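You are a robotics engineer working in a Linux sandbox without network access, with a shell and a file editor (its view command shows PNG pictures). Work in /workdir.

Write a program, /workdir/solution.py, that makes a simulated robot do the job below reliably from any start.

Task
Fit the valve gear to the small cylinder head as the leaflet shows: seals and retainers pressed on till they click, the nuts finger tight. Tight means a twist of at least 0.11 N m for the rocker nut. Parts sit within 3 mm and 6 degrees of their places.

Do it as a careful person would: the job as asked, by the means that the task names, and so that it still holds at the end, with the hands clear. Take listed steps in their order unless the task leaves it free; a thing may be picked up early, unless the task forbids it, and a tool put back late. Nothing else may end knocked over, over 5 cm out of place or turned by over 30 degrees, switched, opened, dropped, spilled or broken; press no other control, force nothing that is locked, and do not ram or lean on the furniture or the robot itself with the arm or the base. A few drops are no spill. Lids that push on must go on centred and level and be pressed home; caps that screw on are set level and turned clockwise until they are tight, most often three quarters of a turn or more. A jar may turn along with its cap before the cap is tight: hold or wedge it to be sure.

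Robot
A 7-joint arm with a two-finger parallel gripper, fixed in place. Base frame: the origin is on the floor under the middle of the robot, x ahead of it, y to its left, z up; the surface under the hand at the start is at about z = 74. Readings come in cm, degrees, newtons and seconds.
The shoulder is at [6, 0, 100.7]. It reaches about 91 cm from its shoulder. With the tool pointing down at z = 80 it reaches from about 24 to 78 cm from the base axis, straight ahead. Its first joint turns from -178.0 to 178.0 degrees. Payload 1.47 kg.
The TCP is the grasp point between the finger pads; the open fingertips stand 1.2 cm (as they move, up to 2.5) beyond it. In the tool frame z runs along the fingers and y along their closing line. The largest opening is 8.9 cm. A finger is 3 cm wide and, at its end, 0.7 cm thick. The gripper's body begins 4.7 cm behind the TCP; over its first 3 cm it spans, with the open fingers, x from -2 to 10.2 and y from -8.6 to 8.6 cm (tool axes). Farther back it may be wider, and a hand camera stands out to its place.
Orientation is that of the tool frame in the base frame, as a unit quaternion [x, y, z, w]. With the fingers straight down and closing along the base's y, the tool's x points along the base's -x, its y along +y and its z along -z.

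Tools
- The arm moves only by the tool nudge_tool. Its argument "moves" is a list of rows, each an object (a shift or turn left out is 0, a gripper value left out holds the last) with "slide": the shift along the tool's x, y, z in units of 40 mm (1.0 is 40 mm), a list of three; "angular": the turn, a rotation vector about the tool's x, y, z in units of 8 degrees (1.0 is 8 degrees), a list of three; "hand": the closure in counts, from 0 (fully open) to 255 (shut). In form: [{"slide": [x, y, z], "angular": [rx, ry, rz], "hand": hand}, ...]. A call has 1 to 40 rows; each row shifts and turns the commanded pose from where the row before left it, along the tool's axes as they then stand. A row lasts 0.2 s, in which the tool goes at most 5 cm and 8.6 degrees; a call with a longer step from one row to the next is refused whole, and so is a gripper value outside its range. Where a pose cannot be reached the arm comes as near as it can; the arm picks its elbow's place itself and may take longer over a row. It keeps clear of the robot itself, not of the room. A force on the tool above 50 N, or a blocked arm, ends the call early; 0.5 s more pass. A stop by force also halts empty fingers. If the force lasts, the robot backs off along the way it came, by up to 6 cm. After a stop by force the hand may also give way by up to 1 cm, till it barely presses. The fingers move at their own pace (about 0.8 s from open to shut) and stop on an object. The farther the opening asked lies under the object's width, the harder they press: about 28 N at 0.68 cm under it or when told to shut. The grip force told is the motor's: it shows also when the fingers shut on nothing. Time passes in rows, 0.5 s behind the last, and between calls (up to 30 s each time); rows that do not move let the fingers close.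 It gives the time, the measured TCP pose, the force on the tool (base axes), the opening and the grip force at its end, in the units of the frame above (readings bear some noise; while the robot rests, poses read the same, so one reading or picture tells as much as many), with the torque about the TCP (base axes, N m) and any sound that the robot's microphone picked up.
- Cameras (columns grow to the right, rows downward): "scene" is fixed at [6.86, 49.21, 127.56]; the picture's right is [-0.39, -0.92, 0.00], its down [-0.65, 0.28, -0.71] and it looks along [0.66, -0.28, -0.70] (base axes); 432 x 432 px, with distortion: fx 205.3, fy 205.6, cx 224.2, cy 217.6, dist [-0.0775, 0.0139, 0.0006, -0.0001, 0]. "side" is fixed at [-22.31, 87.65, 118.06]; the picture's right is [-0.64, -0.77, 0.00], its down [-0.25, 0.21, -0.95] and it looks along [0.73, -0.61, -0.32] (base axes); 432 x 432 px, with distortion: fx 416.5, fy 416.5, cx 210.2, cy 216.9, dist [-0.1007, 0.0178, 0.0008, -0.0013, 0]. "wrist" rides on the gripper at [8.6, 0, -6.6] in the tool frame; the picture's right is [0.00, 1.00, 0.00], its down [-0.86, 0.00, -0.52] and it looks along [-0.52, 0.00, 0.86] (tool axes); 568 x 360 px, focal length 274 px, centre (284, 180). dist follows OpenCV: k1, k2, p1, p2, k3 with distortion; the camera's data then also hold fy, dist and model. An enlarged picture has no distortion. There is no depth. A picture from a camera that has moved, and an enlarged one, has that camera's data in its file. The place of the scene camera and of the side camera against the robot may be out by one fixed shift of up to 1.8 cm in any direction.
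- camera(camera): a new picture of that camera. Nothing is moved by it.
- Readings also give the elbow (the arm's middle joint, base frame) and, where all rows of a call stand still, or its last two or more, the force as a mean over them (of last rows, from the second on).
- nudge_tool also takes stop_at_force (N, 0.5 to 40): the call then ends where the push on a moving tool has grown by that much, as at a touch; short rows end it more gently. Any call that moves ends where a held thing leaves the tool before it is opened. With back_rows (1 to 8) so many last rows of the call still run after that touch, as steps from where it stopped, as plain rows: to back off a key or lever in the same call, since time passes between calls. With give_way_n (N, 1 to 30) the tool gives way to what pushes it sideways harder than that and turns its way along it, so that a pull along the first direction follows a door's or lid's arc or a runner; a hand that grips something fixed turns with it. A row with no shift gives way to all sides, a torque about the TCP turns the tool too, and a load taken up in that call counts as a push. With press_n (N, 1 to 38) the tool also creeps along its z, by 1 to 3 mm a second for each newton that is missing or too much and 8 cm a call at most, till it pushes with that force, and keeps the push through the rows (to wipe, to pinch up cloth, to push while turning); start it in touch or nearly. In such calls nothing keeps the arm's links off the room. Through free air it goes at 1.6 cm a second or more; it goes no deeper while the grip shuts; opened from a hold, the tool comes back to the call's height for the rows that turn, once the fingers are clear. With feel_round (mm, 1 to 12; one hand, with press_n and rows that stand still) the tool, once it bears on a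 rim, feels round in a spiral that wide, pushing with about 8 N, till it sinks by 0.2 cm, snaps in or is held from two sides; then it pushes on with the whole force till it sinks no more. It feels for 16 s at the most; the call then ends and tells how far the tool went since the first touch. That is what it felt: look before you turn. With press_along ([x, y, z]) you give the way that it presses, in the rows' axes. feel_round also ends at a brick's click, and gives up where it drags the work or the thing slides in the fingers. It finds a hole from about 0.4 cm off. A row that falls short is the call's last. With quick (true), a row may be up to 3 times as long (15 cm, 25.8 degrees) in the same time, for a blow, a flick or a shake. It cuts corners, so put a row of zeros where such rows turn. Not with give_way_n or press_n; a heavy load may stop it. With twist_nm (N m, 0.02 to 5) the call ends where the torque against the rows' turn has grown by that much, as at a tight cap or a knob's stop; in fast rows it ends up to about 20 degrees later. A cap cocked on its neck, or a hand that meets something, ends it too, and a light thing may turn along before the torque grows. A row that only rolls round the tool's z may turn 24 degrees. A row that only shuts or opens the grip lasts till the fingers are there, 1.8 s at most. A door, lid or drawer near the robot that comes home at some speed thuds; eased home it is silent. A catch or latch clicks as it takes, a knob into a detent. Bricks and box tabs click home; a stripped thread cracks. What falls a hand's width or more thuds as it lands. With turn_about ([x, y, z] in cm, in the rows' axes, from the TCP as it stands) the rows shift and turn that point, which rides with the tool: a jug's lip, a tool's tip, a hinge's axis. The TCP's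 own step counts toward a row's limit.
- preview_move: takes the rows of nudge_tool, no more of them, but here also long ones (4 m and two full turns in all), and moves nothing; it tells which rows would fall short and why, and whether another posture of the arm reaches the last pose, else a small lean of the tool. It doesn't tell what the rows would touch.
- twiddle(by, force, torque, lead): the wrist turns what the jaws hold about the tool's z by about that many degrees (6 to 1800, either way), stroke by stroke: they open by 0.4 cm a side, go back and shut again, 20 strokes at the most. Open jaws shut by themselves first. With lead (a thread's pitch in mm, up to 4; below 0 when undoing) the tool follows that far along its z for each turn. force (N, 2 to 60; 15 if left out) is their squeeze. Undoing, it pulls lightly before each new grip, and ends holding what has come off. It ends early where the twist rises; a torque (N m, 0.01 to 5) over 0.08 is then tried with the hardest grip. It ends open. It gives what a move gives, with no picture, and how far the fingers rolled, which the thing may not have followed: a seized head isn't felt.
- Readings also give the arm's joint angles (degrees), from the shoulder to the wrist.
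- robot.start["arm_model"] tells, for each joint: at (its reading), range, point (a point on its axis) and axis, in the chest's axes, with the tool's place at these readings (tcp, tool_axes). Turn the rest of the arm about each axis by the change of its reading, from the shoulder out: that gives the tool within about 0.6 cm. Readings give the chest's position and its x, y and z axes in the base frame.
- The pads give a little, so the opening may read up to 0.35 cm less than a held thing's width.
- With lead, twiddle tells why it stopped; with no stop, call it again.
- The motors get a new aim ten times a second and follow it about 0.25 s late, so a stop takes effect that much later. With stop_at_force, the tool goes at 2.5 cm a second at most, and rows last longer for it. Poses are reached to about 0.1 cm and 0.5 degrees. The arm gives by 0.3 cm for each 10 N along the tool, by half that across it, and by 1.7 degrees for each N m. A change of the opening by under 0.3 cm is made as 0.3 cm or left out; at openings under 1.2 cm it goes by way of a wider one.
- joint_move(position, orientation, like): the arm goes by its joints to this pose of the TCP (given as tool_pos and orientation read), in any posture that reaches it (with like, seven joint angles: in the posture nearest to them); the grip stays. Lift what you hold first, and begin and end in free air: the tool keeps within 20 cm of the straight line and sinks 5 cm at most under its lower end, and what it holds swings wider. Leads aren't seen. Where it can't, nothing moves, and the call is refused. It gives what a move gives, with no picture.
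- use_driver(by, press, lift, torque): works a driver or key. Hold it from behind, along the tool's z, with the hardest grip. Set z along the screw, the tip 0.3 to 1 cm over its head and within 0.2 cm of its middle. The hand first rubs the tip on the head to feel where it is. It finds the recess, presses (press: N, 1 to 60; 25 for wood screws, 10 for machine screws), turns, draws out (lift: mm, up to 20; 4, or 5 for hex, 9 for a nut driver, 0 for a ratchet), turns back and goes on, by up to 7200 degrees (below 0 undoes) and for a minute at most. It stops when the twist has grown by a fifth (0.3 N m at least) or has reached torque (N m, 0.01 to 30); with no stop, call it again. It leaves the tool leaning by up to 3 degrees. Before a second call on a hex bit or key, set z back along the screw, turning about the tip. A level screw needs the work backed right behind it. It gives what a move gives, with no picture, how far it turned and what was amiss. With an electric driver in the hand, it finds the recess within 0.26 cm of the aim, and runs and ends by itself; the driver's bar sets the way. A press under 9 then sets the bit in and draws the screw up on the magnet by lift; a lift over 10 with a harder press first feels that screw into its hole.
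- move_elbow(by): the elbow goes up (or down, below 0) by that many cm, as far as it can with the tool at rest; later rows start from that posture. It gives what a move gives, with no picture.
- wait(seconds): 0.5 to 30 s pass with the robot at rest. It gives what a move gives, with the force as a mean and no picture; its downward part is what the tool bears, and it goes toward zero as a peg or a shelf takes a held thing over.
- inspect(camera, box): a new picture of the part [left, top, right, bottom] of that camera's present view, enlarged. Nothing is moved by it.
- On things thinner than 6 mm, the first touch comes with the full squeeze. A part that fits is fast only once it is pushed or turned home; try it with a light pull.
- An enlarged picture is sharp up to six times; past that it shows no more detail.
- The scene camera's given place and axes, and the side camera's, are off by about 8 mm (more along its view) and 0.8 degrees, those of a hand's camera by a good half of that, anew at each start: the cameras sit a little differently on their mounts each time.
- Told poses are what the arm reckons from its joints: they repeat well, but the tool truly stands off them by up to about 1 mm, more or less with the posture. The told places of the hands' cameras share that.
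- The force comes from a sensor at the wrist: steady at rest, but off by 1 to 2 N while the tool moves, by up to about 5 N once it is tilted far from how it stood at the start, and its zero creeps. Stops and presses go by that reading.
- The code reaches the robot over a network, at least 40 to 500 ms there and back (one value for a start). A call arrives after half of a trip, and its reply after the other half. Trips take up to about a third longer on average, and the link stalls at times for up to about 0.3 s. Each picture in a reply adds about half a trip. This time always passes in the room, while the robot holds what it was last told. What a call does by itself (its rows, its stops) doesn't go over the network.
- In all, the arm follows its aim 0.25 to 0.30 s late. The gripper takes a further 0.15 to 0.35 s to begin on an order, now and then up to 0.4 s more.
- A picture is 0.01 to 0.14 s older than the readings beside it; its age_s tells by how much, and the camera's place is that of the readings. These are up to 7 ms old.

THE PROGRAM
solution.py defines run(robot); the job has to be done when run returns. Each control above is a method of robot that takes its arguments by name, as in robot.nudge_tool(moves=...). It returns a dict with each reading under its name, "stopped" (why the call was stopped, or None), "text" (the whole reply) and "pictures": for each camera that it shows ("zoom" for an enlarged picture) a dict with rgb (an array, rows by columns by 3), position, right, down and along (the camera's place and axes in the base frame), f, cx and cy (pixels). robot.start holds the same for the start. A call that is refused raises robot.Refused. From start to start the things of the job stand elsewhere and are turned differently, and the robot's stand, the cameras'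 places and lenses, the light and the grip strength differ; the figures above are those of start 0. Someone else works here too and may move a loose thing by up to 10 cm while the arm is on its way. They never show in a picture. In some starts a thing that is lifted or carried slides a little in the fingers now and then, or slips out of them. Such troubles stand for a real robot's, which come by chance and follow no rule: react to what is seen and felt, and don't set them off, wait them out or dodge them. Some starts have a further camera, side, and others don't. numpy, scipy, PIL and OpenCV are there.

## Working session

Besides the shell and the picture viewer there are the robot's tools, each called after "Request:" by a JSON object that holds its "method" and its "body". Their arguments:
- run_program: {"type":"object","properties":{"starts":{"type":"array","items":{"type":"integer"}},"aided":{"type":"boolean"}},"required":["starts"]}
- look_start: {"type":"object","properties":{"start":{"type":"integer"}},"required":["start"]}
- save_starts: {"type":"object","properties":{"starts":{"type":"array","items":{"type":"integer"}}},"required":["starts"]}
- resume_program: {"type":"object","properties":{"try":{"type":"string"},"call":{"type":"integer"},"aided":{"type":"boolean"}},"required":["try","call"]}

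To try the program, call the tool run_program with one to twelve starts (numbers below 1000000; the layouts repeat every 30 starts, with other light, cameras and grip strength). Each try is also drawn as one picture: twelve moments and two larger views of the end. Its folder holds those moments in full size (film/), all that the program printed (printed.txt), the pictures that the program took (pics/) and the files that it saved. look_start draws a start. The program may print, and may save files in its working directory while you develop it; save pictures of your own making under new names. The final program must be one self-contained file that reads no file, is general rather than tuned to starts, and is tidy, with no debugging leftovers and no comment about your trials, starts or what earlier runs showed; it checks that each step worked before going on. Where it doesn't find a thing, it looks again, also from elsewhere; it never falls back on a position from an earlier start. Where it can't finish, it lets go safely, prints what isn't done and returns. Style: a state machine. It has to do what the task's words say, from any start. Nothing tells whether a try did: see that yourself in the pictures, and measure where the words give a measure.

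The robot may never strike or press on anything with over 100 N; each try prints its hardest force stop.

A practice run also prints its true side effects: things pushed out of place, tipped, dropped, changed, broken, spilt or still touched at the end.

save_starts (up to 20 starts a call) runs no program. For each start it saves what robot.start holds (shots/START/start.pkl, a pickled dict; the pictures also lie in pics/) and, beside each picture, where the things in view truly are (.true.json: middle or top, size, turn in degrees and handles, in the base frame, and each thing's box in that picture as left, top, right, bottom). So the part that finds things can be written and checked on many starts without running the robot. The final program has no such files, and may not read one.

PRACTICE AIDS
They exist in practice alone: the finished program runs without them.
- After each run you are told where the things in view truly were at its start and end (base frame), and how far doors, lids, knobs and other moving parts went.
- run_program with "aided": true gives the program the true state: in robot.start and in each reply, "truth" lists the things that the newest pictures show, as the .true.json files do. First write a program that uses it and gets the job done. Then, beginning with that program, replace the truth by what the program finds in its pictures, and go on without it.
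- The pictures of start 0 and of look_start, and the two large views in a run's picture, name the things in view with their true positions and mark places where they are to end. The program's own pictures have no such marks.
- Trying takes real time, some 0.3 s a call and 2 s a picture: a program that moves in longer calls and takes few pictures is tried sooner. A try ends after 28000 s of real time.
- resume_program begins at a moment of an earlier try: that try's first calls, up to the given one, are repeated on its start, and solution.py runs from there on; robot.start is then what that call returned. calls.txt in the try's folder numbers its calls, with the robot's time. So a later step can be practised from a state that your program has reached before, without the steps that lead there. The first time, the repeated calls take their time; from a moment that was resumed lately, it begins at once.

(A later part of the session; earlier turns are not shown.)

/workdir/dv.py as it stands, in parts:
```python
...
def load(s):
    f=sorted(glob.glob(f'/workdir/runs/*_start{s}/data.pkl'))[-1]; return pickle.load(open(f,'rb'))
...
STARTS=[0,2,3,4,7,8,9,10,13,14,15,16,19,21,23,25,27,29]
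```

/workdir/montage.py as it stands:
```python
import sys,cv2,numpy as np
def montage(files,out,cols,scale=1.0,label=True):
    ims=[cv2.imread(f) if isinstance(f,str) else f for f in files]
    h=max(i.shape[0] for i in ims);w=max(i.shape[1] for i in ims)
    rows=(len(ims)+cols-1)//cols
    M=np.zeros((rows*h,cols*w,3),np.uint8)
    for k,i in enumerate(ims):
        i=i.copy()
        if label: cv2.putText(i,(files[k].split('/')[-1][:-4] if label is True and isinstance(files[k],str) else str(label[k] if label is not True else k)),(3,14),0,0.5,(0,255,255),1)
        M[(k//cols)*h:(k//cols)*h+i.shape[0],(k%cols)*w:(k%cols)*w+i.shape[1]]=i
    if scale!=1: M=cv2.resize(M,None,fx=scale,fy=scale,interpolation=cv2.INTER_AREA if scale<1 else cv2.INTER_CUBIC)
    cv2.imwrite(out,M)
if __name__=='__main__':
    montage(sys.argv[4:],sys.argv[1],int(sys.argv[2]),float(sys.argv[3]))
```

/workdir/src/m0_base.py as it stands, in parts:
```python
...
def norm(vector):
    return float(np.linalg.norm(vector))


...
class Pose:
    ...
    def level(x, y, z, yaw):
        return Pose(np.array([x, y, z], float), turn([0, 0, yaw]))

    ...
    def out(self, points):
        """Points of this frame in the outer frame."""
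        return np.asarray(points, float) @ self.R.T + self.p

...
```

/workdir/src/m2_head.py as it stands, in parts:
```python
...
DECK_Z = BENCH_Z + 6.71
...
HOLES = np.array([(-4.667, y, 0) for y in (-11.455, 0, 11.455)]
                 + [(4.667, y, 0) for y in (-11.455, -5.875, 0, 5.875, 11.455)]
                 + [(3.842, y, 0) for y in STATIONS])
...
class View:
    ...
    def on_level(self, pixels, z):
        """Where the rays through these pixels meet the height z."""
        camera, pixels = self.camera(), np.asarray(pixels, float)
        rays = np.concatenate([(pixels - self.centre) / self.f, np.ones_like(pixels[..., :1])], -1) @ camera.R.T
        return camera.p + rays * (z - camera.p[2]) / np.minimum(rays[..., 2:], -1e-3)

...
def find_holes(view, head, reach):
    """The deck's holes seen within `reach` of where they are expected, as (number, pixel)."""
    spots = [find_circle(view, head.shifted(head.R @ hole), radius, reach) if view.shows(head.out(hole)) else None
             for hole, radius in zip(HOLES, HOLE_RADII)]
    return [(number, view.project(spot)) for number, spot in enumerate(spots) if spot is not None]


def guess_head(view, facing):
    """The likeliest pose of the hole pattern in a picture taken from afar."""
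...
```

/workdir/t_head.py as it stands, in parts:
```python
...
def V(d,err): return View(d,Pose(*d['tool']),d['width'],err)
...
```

```bash
cd /workdir && cat runs/020_*/log.txt
```

```text
0 end [ 0.03 -0.04 -0.01  0.34 -0.   -0.11] wait [ 0.    0.   -0.02  0.34 -0.    0.  ] [ 0.    0.   -0.02] cam [ 0.19 -0.04 -0.02  0.24 -0.11  0.02] mount [ 8.76  0.02 -6.74] [0.11 0.11 0.02]
1 end [-0.01  0.03 -0.02 -0.1   0.06  0.1 ] wait [ 0.    0.01 -0.03 -0.1   0.06 -0.  ] [ 0.    0.01 -0.03] cam [ 0.05  0.05  0.01 -0.08  0.01  0.03] mount [ 8.59  0.06 -6.75] [-0.01  0.05  0.02]
2 end [ 0.01 -0.02  0.02  0.06 -0.1  -0.1 ] wait [ 0.01  0.01  0.02  0.06 -0.1   0.  ] [0.01 0.01 0.02] cam [ 0.05 -0.11  0.02 -0.07 -0.21  0.01] mount [ 8.66 -0.08 -6.71] [ 0.06 -0.13 -0.1 ]
3 end [ 0.    0.07  0.04 -0.22 -0.06 -0.02] wait [ 0.03  0.03  0.04 -0.08 -0.03 -0.1 ] [0.03 0.03 0.04] cam [ 0.22  0.02  0.07 -0.12 -0.14 -0.12] mount [ 8.75  0.06 -6.66] [0.09 0.08 0.03]
4 end [-0.02 -0.03 -0.05 -0.02  0.09  0.04] wait [-0.04 -0.02  0.   -0.08 -0.03 -0.1 ] [-0.04 -0.02  0.  ] cam [ 0.15 -0.04  0.05 -0.1  -0.14 -0.15] mount [ 8.76  0.06 -6.69] [0.09 0.07 0.04]
5 end [ 0.05 -0.11  0.09  0.23 -0.11  0.  ] wait [-0.02 -0.02 -0.02  0.11 -0.    0.  ] [-0.02 -0.02 -0.02] cam [ 0.16 -0.08 -0.04  0.14 -0.15  0.04] mount [ 8.73  0.06 -6.71] [ 0.17  0.01 -0.07]
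0 end [ 0.03  0.   -0.01 -0.23  0.   -0.11] wait [ 0.01  0.01  0.   -0.23  0.    0.11] [0.01 0.01 0.  ] cam [ 0.12  0.1  -0.02 -0.27 -0.15  0.01] mount [ 8.66 -0.09 -6.71] [ 0.15 -0.01  0.09]
1 end [ 0.02  0.03 -0.03 -0.21 -0.14 -0.  ] wait [ 0.    0.01 -0.04 -0.26  0.02 -0.1 ] [ 0.    0.02 -0.04] cam [ 0.01  0.14 -0.04 -0.19 -0.13 -0.11] mount [ 8.68  0.05 -6.71] [-0.01  0.12  0.12]
2 end [-0.04 -0.04  0.02  0.27 -0.24  0.26] wait [-0.04 -0.01  0.02  0.21 -0.14  0.26] [-0.03 -0.01  0.02] cam [-0.    0.    0.01  0.09 -0.24  0.25] mount [ 8.55 -0.01 -6.71] [ 0.05 -0.12 -0.08]
3 end [-0.02  0.07  0.02 -0.06 -0.14 -0.11] wait [ 0.01  0.04  0.03 -0.   -0.13 -0.33] [0.01 0.04 0.03] cam [ 0.18  0.14  0.05  0.06 -0.27 -0.22] mount [ 8.74 -0.03 -6.64] [ 0.14 -0.02 -0.07]
4 end [ 0.02 -0.05 -0.09  0.11 -0.11 -0.3 ] wait [ 0.   -0.02 -0.04 -0.   -0.13 -0.33] [ 0.   -0.03 -0.04] cam [ 0.16  0.08 -0.03  0.06 -0.25 -0.27] mount [ 8.74 -0.06 -6.66] [ 0.14 -0.01 -0.06]
5 end [ 0.    0.    0.05 -0.   -0.11 -0.11] wait [ 0.    0.03  0.01 -0.   -0.23  0.  ] [0.   0.03 0.02] cam [ 0.13  0.1  -0.02 -0.08 -0.33  0.01] mount [ 8.69 -0.08 -6.71] [0.13 0.09 0.01]
```

```bash
cd /workdir; ls; ls src runs | head -80; cat src/m0_base.py src/m1_arm.py
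```

```text
ba.py
ba2.py
cal0.pkl
cals.pkl
devlib.py
dv.py
exp.py
grid.py
montage.py
ov.py
ov2.py
pics
runs
shots
solution.py
src
start0
stats.py
stats2.py
t_dbg.py
t_head.py
v
runs:
002_start1
004_start0
005_start0
006_start0
007_start0
008_start0
009_start0
009_start30
010_start0
011_start0
012_start0
013_start0
014_start0
015_start0
016_start0
017_start0
018_start0
018_start10
018_start13
018_start2
018_start8
018_start9
019_start14
019_start15
019_start16
019_start19
019_start21
019_start23
019_start25
019_start27
019_start29
019_start3
019_start4
019_start7
020_start16
020_start23

src:
collect.py
m0_base.py
m1_arm.py
m2_head.py
"""Fits seals, springs, retainers, rocker arms and nuts to a small cylinder head.

Lengths are in cm, angles in degrees, forces in newtons; poses are in the robot's base frame.
"""
import itertools
from dataclasses import dataclass, field

import cv2
import numpy as np
from scipy import ndimage
from scipy.optimize import least_squares
from scipy.spatial.transform import Rotation

UP = np.array([0.0, 0.0, 1.0])
BENCH_Z = 74.0


# ---------------------------------------------------------------------------------------------
# Geometry
# ---------------------------------------------------------------------------------------------

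def turn(vector):
    """Rotation matrix of a rotation vector in degrees."""
    return cv2.Rodrigues(np.radians(np.asarray(vector, float)))[0]


def turn_between(a, b):
    """Rotation vector in degrees, in the axes of a, that takes orientation a to b."""
    return np.degrees(Rotation.from_matrix(a.T @ b).as_rotvec())


def heading(yaw):
    return np.array([np.cos(np.radians(yaw)), np.sin(np.radians(yaw)), 0.0])


def bearing(vector):
    return float(np.degrees(np.arctan2(vector[1], vector[0])))


def wrap(angle, period=360.0):
    return (angle + period / 2) % period - period / 2


def norm(vector):
    return float(np.linalg.norm(vector))


def flat(vector):
    """Length of a vector's horizontal part."""
    return float(np.hypot(vector[0], vector[1]))


def hand_axes(yaw, tilt=0.0):
    """Fingers down with the camera on the side `yaw`; a tilt above 0 swings the fingers that way."""
    return turn([0, 0, yaw + 180]) @ np.diag([-1.0, 1.0, -1.0]) @ turn([0, tilt, 0])


@dataclass
class Pose:
    p: np.ndarray
    R: np.ndarray

    @staticmethod
    def level(x, y, z, yaw):
        return Pose(np.array([x, y, z], float), turn([0, 0, yaw]))

    def __matmul__(self, other):
        return Pose(self.p + self.R @ other.p, self.R @ other.R)

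    def inverse(self):
        return Pose(-self.R.T @ self.p, self.R.T)

    def out(self, points):
        """Points of this frame in the outer frame."""
        return np.asarray(points, float) @ self.R.T + self.p

    def within(self, points):
        """Points of the outer frame in this frame."""
        return (np.asarray(points, float) - self.p) @ self.R

    def shifted(self, shift):
        return Pose(self.p + shift, self.R)

    def toward(self, other, share):
        return Pose(self.p + share * (other.p - self.p), self.R @ turn(share * turn_between(self.R, other.R)))

    @property
    def yaw(self):
        return bearing(self.R[:, 0])


# ---------------------------------------------------------------------------------------------
# The arm
# ---------------------------------------------------------------------------------------------

OPEN = 8.88
CAMERA_MOUNT = Pose(np.array([8.58, 0.0, -6.71]),
                    np.array([[0.0, -0.8553, -0.5182], [1.0, 0.0, 0.0], [0.0, -0.5182, 0.8553]]))


def tip_reach(width):
    """How far the fingertips stand beyond the TCP at an opening."""
    return np.sqrt(5.5 ** 2 - (width / 2 - 0.895) ** 2) - 3.004


class Kinematics:
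    def __init__(self, start):
        model = start["arm_model"]
        chest = np.array(start["chest position"], float)
        self.at = np.array(model["at"], float)
        self.limits = np.array(model["range"], float)
        self.points = np.array(model["point"], float) + chest
        self.axes = np.array(model["axis"], float)
        self.axes /= np.linalg.norm(self.axes, axis=1, keepdims=True)
        self.tool = Pose(np.array(start["tool_pos"], float), Rotation.from_quat(start["orientation"]).as_matrix())
        self.shoulder = self.points[0]

    def forward(self, joints):
        """The tool's pose, and a point on each joint's axis and its direction."""
        R, t = np.eye(3), np.zeros(3)
        points, axes = np.empty((7, 3)), np.empty((7, 3))
        for i, change in enumerate(np.radians(joints - self.at)):
            points[i], axes[i] = R @ self.points[i] + t, R @ self.axes[i]
            step = cv2.Rodrigues(axes[i] * change)[0]
            R, t = step @ R, step @ (t - points[i]) + points[i]
        return Pose(R @ self.tool.p + t, R @ self.tool.R), points, axes

    def solve(self, pose, seed=None, margin=4.0):
        """Joint angles with the elbow up that reach the pose, or None."""
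        low, high = self.limits[:, 0] + margin, self.limits[:, 1] - margin
        if seed is None:
            side = bearing(pose.p - 20 * pose.R[:, 2] - self.shoulder)
            roll = wrap(side - bearing(pose.R[:, 1]) - 90)
            seed = [side, 10, 0, 100, 0, max(15.0, 60 - np.degrees(np.arccos(-pose.R[2, 2]))), roll]
        joints = np.clip(np.array(seed, float), low, high)
        for step in range(60):
            now, points, axes = self.forward(joints)
            error = np.r_[pose.p - now.p, 20 * cv2.Rodrigues(pose.R @ now.R.T)[0].ravel()]
            if norm(error) < 0.03 and step > 5:
                return joints
            jacobian = np.r_[np.cross(axes, now.p - points).T, 20 * axes.T]
            pull = np.radians([0, 0, -0.3 * joints[2], 0, -0.1 * joints[4], 0, 0]) * (step < 12)
            inverse = jacobian.T @ np.linalg.inv(jacobian @ jacobian.T + np.eye(6))
            change = np.degrees(inverse @ (error - jacobian @ pull) + pull)
            joints = np.clip(joints + change * min(1.0, 20 / max(np.abs(change).max(), 1e-9)), low, high)
        return None


class Arm:
    """Moves the arm and keeps its latest readings and its commanded pose."""

    def __init__(self, robot):
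        self.robot = robot
        self.model = Kinematics(robot.start)
        self.reply = robot.start
        self.aim = self.pose
        self.heard = ""

    @property
    def pose(self):
        return Pose(np.array(self.reply["tool_pos"], float), Rotation.from_quat(self.reply["orientation"]).as_matrix())

    @property
    def joints(self):
        return np.array(self.reply["joint angles"], float)

    @property
    def width(self):
        return float(self.reply["width"])

    @property
    def force(self):
        return np.array(self.reply.get("mean force") or self.reply["ft_force"], float)

    @property
    def stopped(self):
        return self.reply.get("stopped") or ""

    def note(self, reply):
        self.reply = reply
        self.heard += " " + str(reply.get("heard") or "")

    def swing(self, pose, joints):
        """Goes to a pose by the joints; False if the robot refuses or is stopped."""
        try:
            self.note(self.robot.joint_move(position=pose.p.tolist(), like=joints.tolist(),
                                            orientation=Rotation.from_matrix(pose.R).as_quat().tolist()))
        except self.robot.Refused:
            return False
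        self.aim = self.pose if self.stopped else pose
        return not self.stopped

    def slide(self, pose, step=4.0, width=None, **options):
        """Goes to a pose in a straight line; False if it is stopped on the way."""
        shift, spin = pose.p - self.aim.p, turn_between(self.aim.R, pose.R)
        count = int(np.clip(np.ceil(max(norm(shift) / step, norm(spin) / 8)), 1, 40))
        rows = [{"slide": ((self.aim.R @ turn(spin * i / count)).T @ shift / count / 4).tolist(),
                 "angular": (spin / count / 8).tolist()} for i in range(count)]
        if width is not None:
            rows[0]["hand"] = self.closure(width)
        self.note(self.robot.nudge_tool(moves=rows, **options))
        self.aim = self.pose if self.stopped else pose
        return not self.stopped

    def rise(self, height, **options):
        return self.slide(self.aim.shifted(height * UP), **options)

    def rest(self, rows, **options):
        """Rows that stand still: to read the force, or to press."""
        self.note(self.robot.nudge_tool(moves=[{"slide": [0, 0, 0]}] * rows, **options))
        if options:
            self.aim = Pose(self.pose.p, self.aim.R)

    def grip(self, width):
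        self.note(self.robot.nudge_tool(moves=[{"hand": self.closure(width)}]))

    @staticmethod
    def closure(width):
        return float(np.clip(255 * (1 - width / OPEN), 0, 255))
```

```bash
cd /workdir; cat src/m2_head.py; cat src/collect.py; cat dv.py; cat t_head.py
```

```text
# ---------------------------------------------------------------------------------------------
# Pictures, the cylinder head and the hand camera's true mounting
# ---------------------------------------------------------------------------------------------

PICTURE = np.array([568, 360])
FOCAL = 274.4

# The head's frame lies in the middle of its deck, x from the valves towards the studs.
DECK_Z = BENCH_Z + 6.71
STATIONS = (-8.82, -2.94, 2.94, 8.82)
PORTS = ("EX", "IN", "IN", "EX")
STEM_X, STEM_TIP = -2.64, 5.85
STUD_X, STUD_TIP = 1.17, 7.8
HOLES = np.array([(-4.667, y, 0) for y in (-11.455, 0, 11.455)]
                 + [(4.667, y, 0) for y in (-11.455, -5.875, 0, 5.875, 11.455)]
                 + [(3.842, y, 0) for y in STATIONS])
HOLE_RADII = np.array([0.39] * 8 + [0.49] * 4)


def disc(diameter):
    size = max(1, int(diameter) // 2 * 2 + 1)
    return cv2.getStructuringElement(cv2.MORPH_ELLIPSE, (size, size))


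class View:
    """A picture of the hand camera. `error` is the shared, estimated fault of its mounting."""

    def __init__(self, picture, tool, width, error):
        self.rgb = np.asarray(picture["rgb"])
        self.grey = self.rgb.astype(np.float32).mean(axis=2)
        self.size = np.array(self.grey.shape[::-1])
        self.f = float(picture["f"])
        self.centre = np.array([picture["cx"], picture["cy"]], float) - 0.5
        left, _, right = np.linalg.svd(np.column_stack([picture["right"], picture["down"], picture["along"]]))
        self.told = Pose(np.array(picture["position"], float), left @ right)
        self.tool, self.width, self.error = tool, width, error
        self.masks = {}

    def camera(self, error=None):
        error = self.error if error is None else error
        return self.told @ Pose(error[:3], turn(error[3:]))

    def project(self, points, camera=None):
        local = (camera or self.camera()).within(points)
        return local[..., :2] / np.maximum(local[..., 2:], 0.5) * self.f + self.centre

    def on_level(self, pixels, z):
        """Where the rays through these pixels meet the height z."""
        camera, pixels = self.camera(), np.asarray(pixels, float)
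        rays = np.concatenate([(pixels - self.centre) / self.f, np.ones_like(pixels[..., :1])], -1) @ camera.R.T
        return camera.p + rays * (z - camera.p[2]) / np.minimum(rays[..., 2:], -1e-3)

    def scale(self, point):
        """Pixels per cm at a point."""
        return self.f / max(self.camera().within(point)[2], 1.0)

    def shows(self, points, border=2):
        pixels = self.project(points)
        return np.all((pixels >= border) & (pixels <= self.size - 1 - border), axis=-1)

    def sample(self, image, points, outside=0.0):
        """Values of an image (of this view's size) at points in space."""
        pixels = self.project(points).astype(np.float32)
        grid = pixels.reshape(-1, pixels.shape[-2], 2)
        values = cv2.remap(image.astype(np.float32), grid[..., 0], grid[..., 1], cv2.INTER_LINEAR, borderValue=outside)
        return values.reshape(pixels.shape[:-1])


def level_grid(frame, x_range, y_range, step):
    """Points of a frame's x-y plane; the first index runs along x."""
    x, y = np.meshgrid(np.arange(*x_range, step), np.arange(*y_range, step), indexing="ij")
    return frame.out(np.stack([x, y, np.zeros_like(x)], -1))


def find_circle(view, frame, radius, reach, image=None):
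    """The middle of a dark, round spot in a frame's x-y plane within `reach` of its origin, or None."""
    image = view.grey if image is None else image
    step, pixel = 0.05, 1 / view.scale(frame.p)
    half = radius + reach + 0.25
    patch = view.sample(image, level_grid(frame, (-half, half + 0.01), (-half, half + 0.01), step))
    spread = np.hypot(*np.mgrid[-1:1:2j * round(radius / step + 5) + 1j, -1:1:2j * round(radius / step + 5) + 1j])
    spread *= round(radius / step + 5) * step
    inner, outer = (spread < radius) & (spread > 0.4 * radius), (spread > radius) & (spread < radius + 0.2)
    contrast = cv2.matchTemplate(np.log(patch + 15), (outer / outer.sum() - inner / inner.sum()).astype(np.float32),
                                 cv2.TM_CCORR)
    middle = (np.array(np.unravel_index(contrast.argmax(), contrast.shape)) + len(spread) // 2) * step - half
    angles = np.linspace(0, 2 * np.pi, 32, endpoint=False)
    spokes = np.column_stack([np.cos(angles), np.sin(angles)])
    span = max(0.12, 1.3 * pixel)
    radii = np.linspace(max(radius - span, 0.03), radius + span, 25)
    for _ in range(2):
        points = frame.out(np.pad(middle + spokes[:, None] * radii[:, None], ((0, 0), (0, 0), (0, 1))))
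        if not view.shows(points).all():
            return None
        profiles = view.sample(image, points)
        rise = np.diff(profiles, axis=1)
        rise = np.maximum(rise - 0.5 * rise.max(axis=1, keepdims=True), 0) + 1e-9
        edges = rise @ (radii[1:] + radii[:-1]) / 2 / rise.sum(axis=1)
        good = profiles[:, 0] < 0.8 * profiles[:, -1]
        terms = np.column_stack([spokes, np.ones(len(spokes))])
        for _ in range(2):
            if good.mean() < 0.75:
                return None
            circle = np.linalg.lstsq(terms[good], edges[good], rcond=None)[0]
            good &= np.abs(terms @ circle - edges) < 0.025 + 0.3 * pixel
        middle = middle + circle[:2]
    if good.mean() < 0.75 or abs(circle[2] - radius) > 0.05 + 0.4 * pixel:
        return None
    return frame.out([*middle, 0])


def find_holes(view, head, reach):
    """The deck's holes seen within `reach` of where they are expected, as (number, pixel)."""
    spots = [find_circle(view, head.shifted(head.R @ hole), radius, reach) if view.shows(head.out(hole)) else None
             for hole, radius in zip(HOLES, HOLE_RADII)]
    return [(number, view.project(spot)) for number, spot in enumerate(spots) if spot is not None]


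def guess_head(view, facing):
    """The likeliest pose of the hole pattern in a picture taken from afar."""
    step = 0.2
    middle = view.on_level(view.size / 2, DECK_Z)
    grid = level_grid(Pose.level(*middle, 0), (-60, 60), (-60, 60), step)
    deck = view.sample(view.grey, grid)
    around = cv2.morphologyEx(deck, cv2.MORPH_CLOSE, disc(1.5 / step))
    spots = np.clip(1 - deck / np.maximum(around, 20), 0, 0.5) * (around > 20)
    spots = cv2.dilate(cv2.GaussianBlur(spots, (0, 0), 1.0), disc(3)) - 1.5 * cv2.GaussianBlur(spots, (0, 0), 5.0)
    best, edge = (-np.inf, None), 64
    size = len(spots) - 2 * edge
    for yaw in np.arange(facing - 100, facing + 100, 1.5):
        shifts = np.rint(HOLES @ turn([0, 0, yaw]).T / step).astype(int) + edge
        score = sum(spots[i:i + size, j:j + size] for i, j, _ in shifts)
        i, j = np.unravel_index(score.argmax(), score.shape)
        if score[i, j] > best[0]:
            best = score[i, j], Pose.level(*grid[i + edge, j + edge], yaw)
    return best[1] if best[0] > 1.2 else None


def fit_head(views, head, reach, calibrate=False):
    """The head's pose from its holes, or None; `calibrate` also refines the camera's mounting."""
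    error = views[0].error

    def misfit(x):
        pose = Pose.level(*x[:4])
        mounting = x[4:10] if calibrate else error
        rows = [(x[2:3] - DECK_Z) / 0.08]
        if calibrate:
            rows += [mounting[:3] / 0.4, mounting[3:] / 0.5, x[10:] / 0.04]
        for k, (view, numbers, pixels) in enumerate(seen):
            camera = view.camera(mounting)
            if calibrate:
                camera = camera.shifted(x[10 + 3 * k:13 + 3 * k])
            rows.append((view.project(pose.out(HOLES[numbers]), camera) - pixels).ravel() / 0.35)
        return np.concatenate(rows)

    for reach in (reach, 0.3):
        seen = [(view, find_holes(view, head, reach)) for view in views]
        seen = [(view, [n for n, _ in holes], np.array([p for _, p in holes])) for view, holes in seen if holes]
        if not seen or max(len(numbers) for _, numbers, _ in seen) < 4:
            return None
        start = np.r_[head.p, head.yaw, error, np.zeros(3 * len(seen))] if calibrate else np.r_[head.p, head.yaw]
        fit = least_squares(misfit, start, loss="soft_l1", f_scale=2.0)
        head = Pose.level(*fit.x[:4])
        if calibrate:
            error[:] = fit.x[4:10]
    off = np.concatenate([np.linalg.norm(view.on_level(pixels, head.p[2]) - head.out(HOLES[numbers]), axis=1)
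                          for view, numbers, pixels in seen])
    return head if np.percentile(off, 75) < 0.2 else None


import pickle
def look_pose(P,dist,yaw,tilt,row=180):
    R=hand_axes(yaw,tilt); C=R@CAMERA_MOUNT.R
    d=C@np.array([0,(row-180)/274.4,1]); d/=norm(d)
    return Pose(P-d*dist-R@CAMERA_MOUNT.p,R)
def run(robot):
    arm=Arm(robot); K=arm.model; out={}
    def keep(name,r,c):
        d=dict(r['pictures'][c]); d['tool']=(arm.pose.p,arm.pose.R); d['width']=arm.width; out[name]=d
    def cam(name): keep(name,robot.camera(camera='wrist'),'wrist')
    def zoom(name,P,half):
        C=arm.pose@CAMERA_MOUNT; q=C.within(P); u,v=q[:2]/q[2]*274.4+[284,180]; h=min(max(274.4*half/q[2],30),180); w=h*568/360
        u=np.clip(u,w,568-w); v=np.clip(v,h,360-h)
        keep(name,robot.inspect(camera='wrist',box=[float(x) for x in (u-w,v-h,u+w,v+h)]),'zoom')
    def go(cands):
        for pose in cands:
            q=K.solve(pose)
            if q is not None:
                ok=arm.swing(pose,q)
                pass
                if ok: return True
        print('none reachable'); return False
    T=robot.start.get('truth') or robot.camera(camera='scene')['truth']
    out['truth']=T
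    ret=[t for t in T if 'retainer' in t['name']]; yaw=ret[0]['yaw']+90
    far=max(ret,key=lambda t:np.array(t['centre'])@heading(yaw+90))
    H=Pose.level(*far['centre'][:2],BENCH_Z,yaw); H.p=H.out([5,-36.2,0]); out['guess']=(H.p,yaw)
    az=bearing(arm.pose.p-K.shoulder)
    go([look_pose(np.r_[(K.shoulder+52*heading(az))[:2],74],60,az,28,150)]); cam('over')
    for k,y in enumerate((-30,0,30)):
        P=H.out([0,y,0]); a=bearing(P-K.shoulder)
        if go([look_pose(P,56,yaw+s*wrap(a-yaw),t,130) for s,t in ((0,27),(0,33),(.5,35),(1,38),(1,45))]):
            cam(f's{k}'); zoom(f's{k}a',H.out([-12,y,0]),15); zoom(f's{k}b',H.out([12,y,0]),15)
    for k,a in enumerate((-120,0,120)):
        P=H.out([0,0,0]); P[2]=103
        if go([Pose(P+d*heading(yaw+a),hand_axes(yaw+a,t)) for d,t in ((3,0),(0,10),(-3,20))]): cam(f'c{k}')
    if go([look_pose(H.out([-5,0,4]),36,yaw,t,80) for t in (48,42,36)]): cam('front'); zoom('ports',H.out([-5.5,0,4]),9)
    L=[t for t in T if 'retainer' not in t['name']]+ret[:1]
    L.sort(key=lambda t:H.within(t['centre'])[1])
    for k,t in enumerate(L):
        P=np.array(t['centre']); a=bearing(P-K.shoulder)
        if go([Pose(P-21*hand_axes(a+d,ti)[:,2]/np.cos(np.radians(ti)),hand_axes(a+d,ti)) for d,ti in ((40*(k%3-1),0),(0,15),(0,30),(0,40))]):
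            zoom(f'p{k}',P,5 if 'arm' in t['name'] else 3.5); out[f'p{k}']['part']=t
    pickle.dump(out,open('data.pkl','wb'))
import pickle,glob,sys,numpy as np,cv2
from montage import montage
def load(s):
    f=sorted(glob.glob(f'/workdir/runs/*_start{s}/data.pkl'))[-1]; return pickle.load(open(f,'rb'))
def bgr(d): return np.ascontiguousarray(d['rgb'][...,::-1])
STARTS=[0,2,3,4,7,8,9,10,13,14,15,16,19,21,23,25,27,29]
import sys,time,pickle
from dv import *
exec(open('src/m0_base.py').read()+open('src/m1_arm.py').read()+open('src/m2_head.py').read())
def V(d,err): return View(d,Pose(*d['tool']),d['width'],err)
if __name__=='__main__':
  cal={}
  for s in STARTS:
    D=load(s); err=np.zeros(6); t0=time.time()
    ov=V(D['over'],err); g=guess_head(ov,bearing(ov.tool.p)); t1=time.time()-t0
    gp,gy=D['guess']
    g2=guess_head(V(D['s1'],err),gy)
    vs=[V(D[k],err) for k in ('s0','s1','s2','s1a','s1b','c0','c1','c2','front','ports') if k in D]
    H=fit_head(vs[1:2],g2,0.6)
    H2=fit_head(vs,H or g2,0.9,True)
    if H2 is None: print(s,'FAIL',g2,H); continue
    res=[np.array([v.project(H2.out(HOLES[n]))-p for n,p in find_holes(v,H2,.3)]).reshape(-1,2)/v.scale(H2.p) for v in vs]
    print(s,None if g is None else np.round([*(g.p-H2.p)[:2],wrap(g.yaw-H2.yaw)],1),round(t1,2),H is not None,np.round(H2.p,2),round(H2.yaw,1),err.round(2),[len(find_holes(v,H2,.3)) for v in vs],[round(100*norm(r.mean(0))) if len(r) else -1 for r in res],round(time.time()-t0,1))
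    cal[s]=(H2.p,H2.yaw,err.copy())
  pickle.dump(cal,open('cals.pkl','wb'))
```

```bash
cd /workdir; cat t_dbg.py; python3 -c "
from dv import *
D=load(16)
print(D.keys())
for k in ('s1','s1a','c0'):
    d=D[k]; print({a:(b if a!='rgb' else b.shape) for a,b in d.items()})
"; cat start0/pics/000_wrist.json
```

```text
from t_head import *
np.set_printoptions(suppress=True,linewidth=200)
for s in (23,16,4):
    D=load(s); err=np.zeros(6); gp,gy=D['guess']
    names=[k for k in ('over','s0','s1','s2','s1a','s1b','c0','c1','c2','front','ports') if k in D]
    seen=[]
    g=guess_head(V(D['s1'],err),gy)
    for k in names:
        v=V(D[k],err); h=find_holes(v,g,1.0)
        if len(h)>=3: seen.append((k,v,[n for n,_ in h],np.array([p for _,p in h])))
    def mis(x,split=False):
        pose=Pose.level(*x[:4]); rows=[]
        for k,v,n,p in seen:
            rows.append((v.project(pose.out(HOLES[n]),v.camera(x[4:10]))-p))
        return rows if split else np.concatenate([r.ravel() for r in rows]+[(x[2:3]-80.71)/.3,x[4:7]*.5])
    f=least_squares(mis,np.r_[g.p,g.yaw,np.zeros(6)],loss='soft_l1',f_scale=.5); print(s,f.x.round(2))
    for (k,v,n,p),r in zip(seen,mis(f.x,True)):
        A=np.c_[p-p.mean(0),np.ones(len(p))]; c=np.linalg.lstsq(A,r,rcond=None)[0]
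        tl=Pose(*D[k]['tool'])@CAMERA_MOUNT
        print('  ',k,len(n),'at',p.mean(0).round(),'mean',r.mean(0).round(2),'scale%',(100*c[0,0]).round(2),(100*c[1,1]).round(2),'rot',(100*c[0,1]).round(2),(100*c[1,0]).round(2),'res',(r-A@c).std().round(2),D[k]['age_s'],(v.told.p-tl.p).round(2),turn_between(tl.R,v.told.R).round(2))
dict_keys(['truth', 'guess', 'over', 's0', 's0a', 's0b', 's1', 's1a', 's1b', 's2', 's2a', 's2b', 'c0', 'c1', 'c2', 'front', 'ports', 'p0', 'p1', 'p2', 'p3', 'p4', 'p5', 'p6', 'p7', 'p8', 'p9', 'p10', 'p11', 'p12', 'p13'])
{'position': array([ 5.4190e+01, -1.2000e-01,  1.2981e+02]), 'right': array([-2.8e-03, -1.0e+00,  8.0e-04]), 'down': array([-0.9975,  0.0029,  0.0712]), 'along': array([-7.120e-02, -6.000e-04, -9.975e-01]), 'f': 274.4, 'cx': 284.0, 'cy': 180.0, 'age_s': 0.017, 'rgb': (360, 568, 3), 'tool': (array([ 4.9410e+01, -8.0000e-02,  1.1987e+02]), array([[ 0.89043015, -0.00435798,  0.45509907],
       [-0.00342156, -0.99999   , -0.00288131],
       [ 0.45510707,  0.00100846, -0.89043615]])), 'width': 8.88}
{'position': array([ 5.419e+01, -1.200e-01,  1.298e+02]), 'right': array([-2.7e-03, -1.0e+00,  9.0e-04]), 'down': array([-0.9975,  0.0028,  0.0714]), 'along': array([-7.140e-02, -7.000e-04, -9.975e-01]), 'f': 672.3, 'cx': 284.2, 'cy': 156.6, 'age_s': 0.048, 'rgb': (360, 568, 3), 'tool': (array([ 4.9410e+01, -8.0000e-02,  1.1987e+02]), array([[ 0.89043015, -0.00435798,  0.45509907],
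       [-0.00342156, -0.99999   , -0.00288131],
       [ 0.45510707,  0.00100846, -0.89043615]])), 'width': 8.88}
{'position': array([ 54.25, -10.17, 109.7 ]), 'right': array([-8.662e-01,  4.997e-01,  2.000e-04]), 'down': array([0.4272, 0.7404, 0.5189]), 'along': array([ 0.2593,  0.4496, -0.8548]), 'f': 274.4, 'cx': 284.0, 'cy': 180.0, 'age_s': 0.034, 'rgb': (360, 568, 3), 'tool': (array([ 58.5 ,  -2.61, 103.02]), array([[-0.4999785 , -0.86603724, -0.00100004],
       [-0.86603724,  0.4999765 ,  0.00173207],
       [-0.00100004,  0.00173207, -0.999998  ]])), 'width': 8.88}
{"position": [28.34, 16.55, 114.47], "right": [-0.0006, 1.0, 0.0005], "down": [0.8553, 0.0002, 0.5182], "along": [0.5182, 0.0008, -0.8553], "f": 274.4, "cx": 284.0, "cy": 180.0, "age_s": 0.025}
```

```bash
cd /workdir; cat > gba.py <<'EOF'
from t_head import *
import os
np.set_printoptions(suppress=True,linewidth=200)
if not os.path.exists('gobs.pkl'):
    O={}
    for s in STARTS:
        D=load(s); err=np.zeros(6); gp,gy=D['guess']
        names=[k for k in ('over','s0','s1','s2','s1a','s1b','s0a','s0b','s2a','s2b','c0','c1','c2','front','ports') if k in D]
        g=guess_head(V(D['s1'],err),gy)
        seen=[]
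        for k in names:
            v=V(D[k],err)
            # per view local refinement of head pose
            best=[]
            gg=g
            for reach in (1.2,0.4):
                h=find_holes(v,gg,reach)
                if len(h)>=3:
                    n=[a for a,_ in h]; P=v.on_level(np.array([p for _,p in h]),DECK_Z)
                    f=least_squares(lambda x:(Pose.level(x[0],x[1],DECK_Z,x[2]).out(HOLES[n])-P).ravel(),[*gg.p[:2],gg.yaw],loss='soft_l1',f_scale=.05)
                    gg=Pose.level(f.x[0],f.x[1],DECK_Z,f.x[2])
            if len(h)>=3:
                r=np.linalg.norm(gg.out(HOLES[n])-P,axis=1); ok=r<0.4
                if ok.sum()>=3:
                    seen.append(dict(k=k,n=np.array(n)[ok],p=np.array([p for _,p in h])[ok],f=v.f,c=v.centre,told=(v.told.p,v.told.R),tool=D[k]['tool']))
        O[s]=dict(g=(g.p,g.yaw),seen=seen)
        print(s,[(d['k'],len(d['n'])) for d in seen])
    pickle.dump(O,open('gobs.pkl','wb'))
EOF
python3 gba.py
```

```text
0 [('over', 12), ('s0', 12), ('s1', 12), ('s2', 12), ('s1a', 3), ('s1b', 9), ('c0', 9), ('c1', 3), ('c2', 8), ('front', 6)]
2 [('over', 12), ('s0', 12), ('s1', 12), ('s2', 12), ('s1a', 3), ('s1b', 9), ('c1', 3), ('c2', 9)]
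3 [('over', 12), ('s0', 12), ('s1', 11), ('s2', 12), ('s1a', 3), ('s1b', 12), ('s0b', 3), ('c0', 10), ('c1', 12), ('c2', 10)]
4 [('over', 9), ('s0', 9), ('s1', 12), ('s2', 12), ('s1a', 3), ('s1b', 9), ('s0b', 3), ('c0', 11), ('c1', 11), ('c2', 10), ('front', 7)]
7 [('over', 12), ('s0', 12), ('s1', 12), ('s2', 12), ('s1a', 3), ('s1b', 9), ('c0', 11), ('c1', 12), ('c2', 10), ('front', 3)]
8 [('over', 11), ('s0', 12), ('s1', 12), ('s2', 12), ('s1a', 3), ('s1b', 9), ('c0', 8), ('c1', 3), ('c2', 7)]
9 [('over', 9), ('s0', 10), ('s1', 12), ('s2', 12), ('s1a', 3), ('s1b', 9), ('c0', 9), ('c1', 3), ('c2', 8), ('front', 6)]
10 [('over', 8), ('s0', 10), ('s1', 12), ('s2', 12), ('s1a', 12), ('c1', 12), ('front', 6)]
13 [('over', 6), ('s0', 12), ('s1', 11), ('s2', 12), ('s1a', 3), ('s1b', 9), ('c0', 9), ('c2', 9), ('front', 4)]
14 [('over', 12), ('s0', 12), ('s1', 12), ('s2', 12), ('s1a', 3), ('s1b', 9), ('c0', 11), ('c1', 12), ('c2', 11), ('front', 3), ('ports', 3)]
15 [('over', 11), ('s0', 12), ('s1', 12), ('s2', 12), ('s1a', 3), ('s1b', 10), ('c0', 11), ('c1', 12), ('c2', 11), ('front', 3), ('ports', 3)]
16 [('over', 11), ('s0', 12), ('s1', 12), ('s2', 12), ('s1a', 3), ('s1b', 9), ('c0', 10), ('c1', 12), ('c2', 10), ('front', 3), ('ports', 3)]
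19 [('over', 11), ('s0', 12), ('s1', 11), ('s2', 12), ('s1a', 3), ('s1b', 9), ('c0', 10), ('c1', 12), ('c2', 10), ('front', 3), ('ports', 3)]
21 [('over', 11), ('s0', 12), ('s1', 12), ('s2', 12), ('s1a', 3), ('s1b', 9), ('c0', 10), ('c1', 12), ('c2', 10)]
23 [('over', 9), ('s0', 7), ('s1', 8), ('s2', 10), ('s1b', 7), ('c0', 8), ('c1', 8), ('c2', 8)]
25 [('over', 12), ('s0', 12), ('s1', 12), ('s2', 12), ('s1a', 3), ('s1b', 9), ('c0', 10), ('c1', 12), ('c2', 10), ('front', 3), ('ports', 3)]
27 [('over', 11), ('s0', 12), ('s1', 12), ('s2', 10), ('s1a', 3), ('s1b', 9), ('c0', 10), ('c1', 12), ('c2', 10), ('front', 3), ('ports', 3)]
29 [('over', 12), ('s0', 12), ('s1', 12), ('s2', 12), ('s1a', 3), ('s1b', 9), ('c0', 10), ('c1', 12), ('c2', 10), ('front', 3), ('ports', 3)]
```

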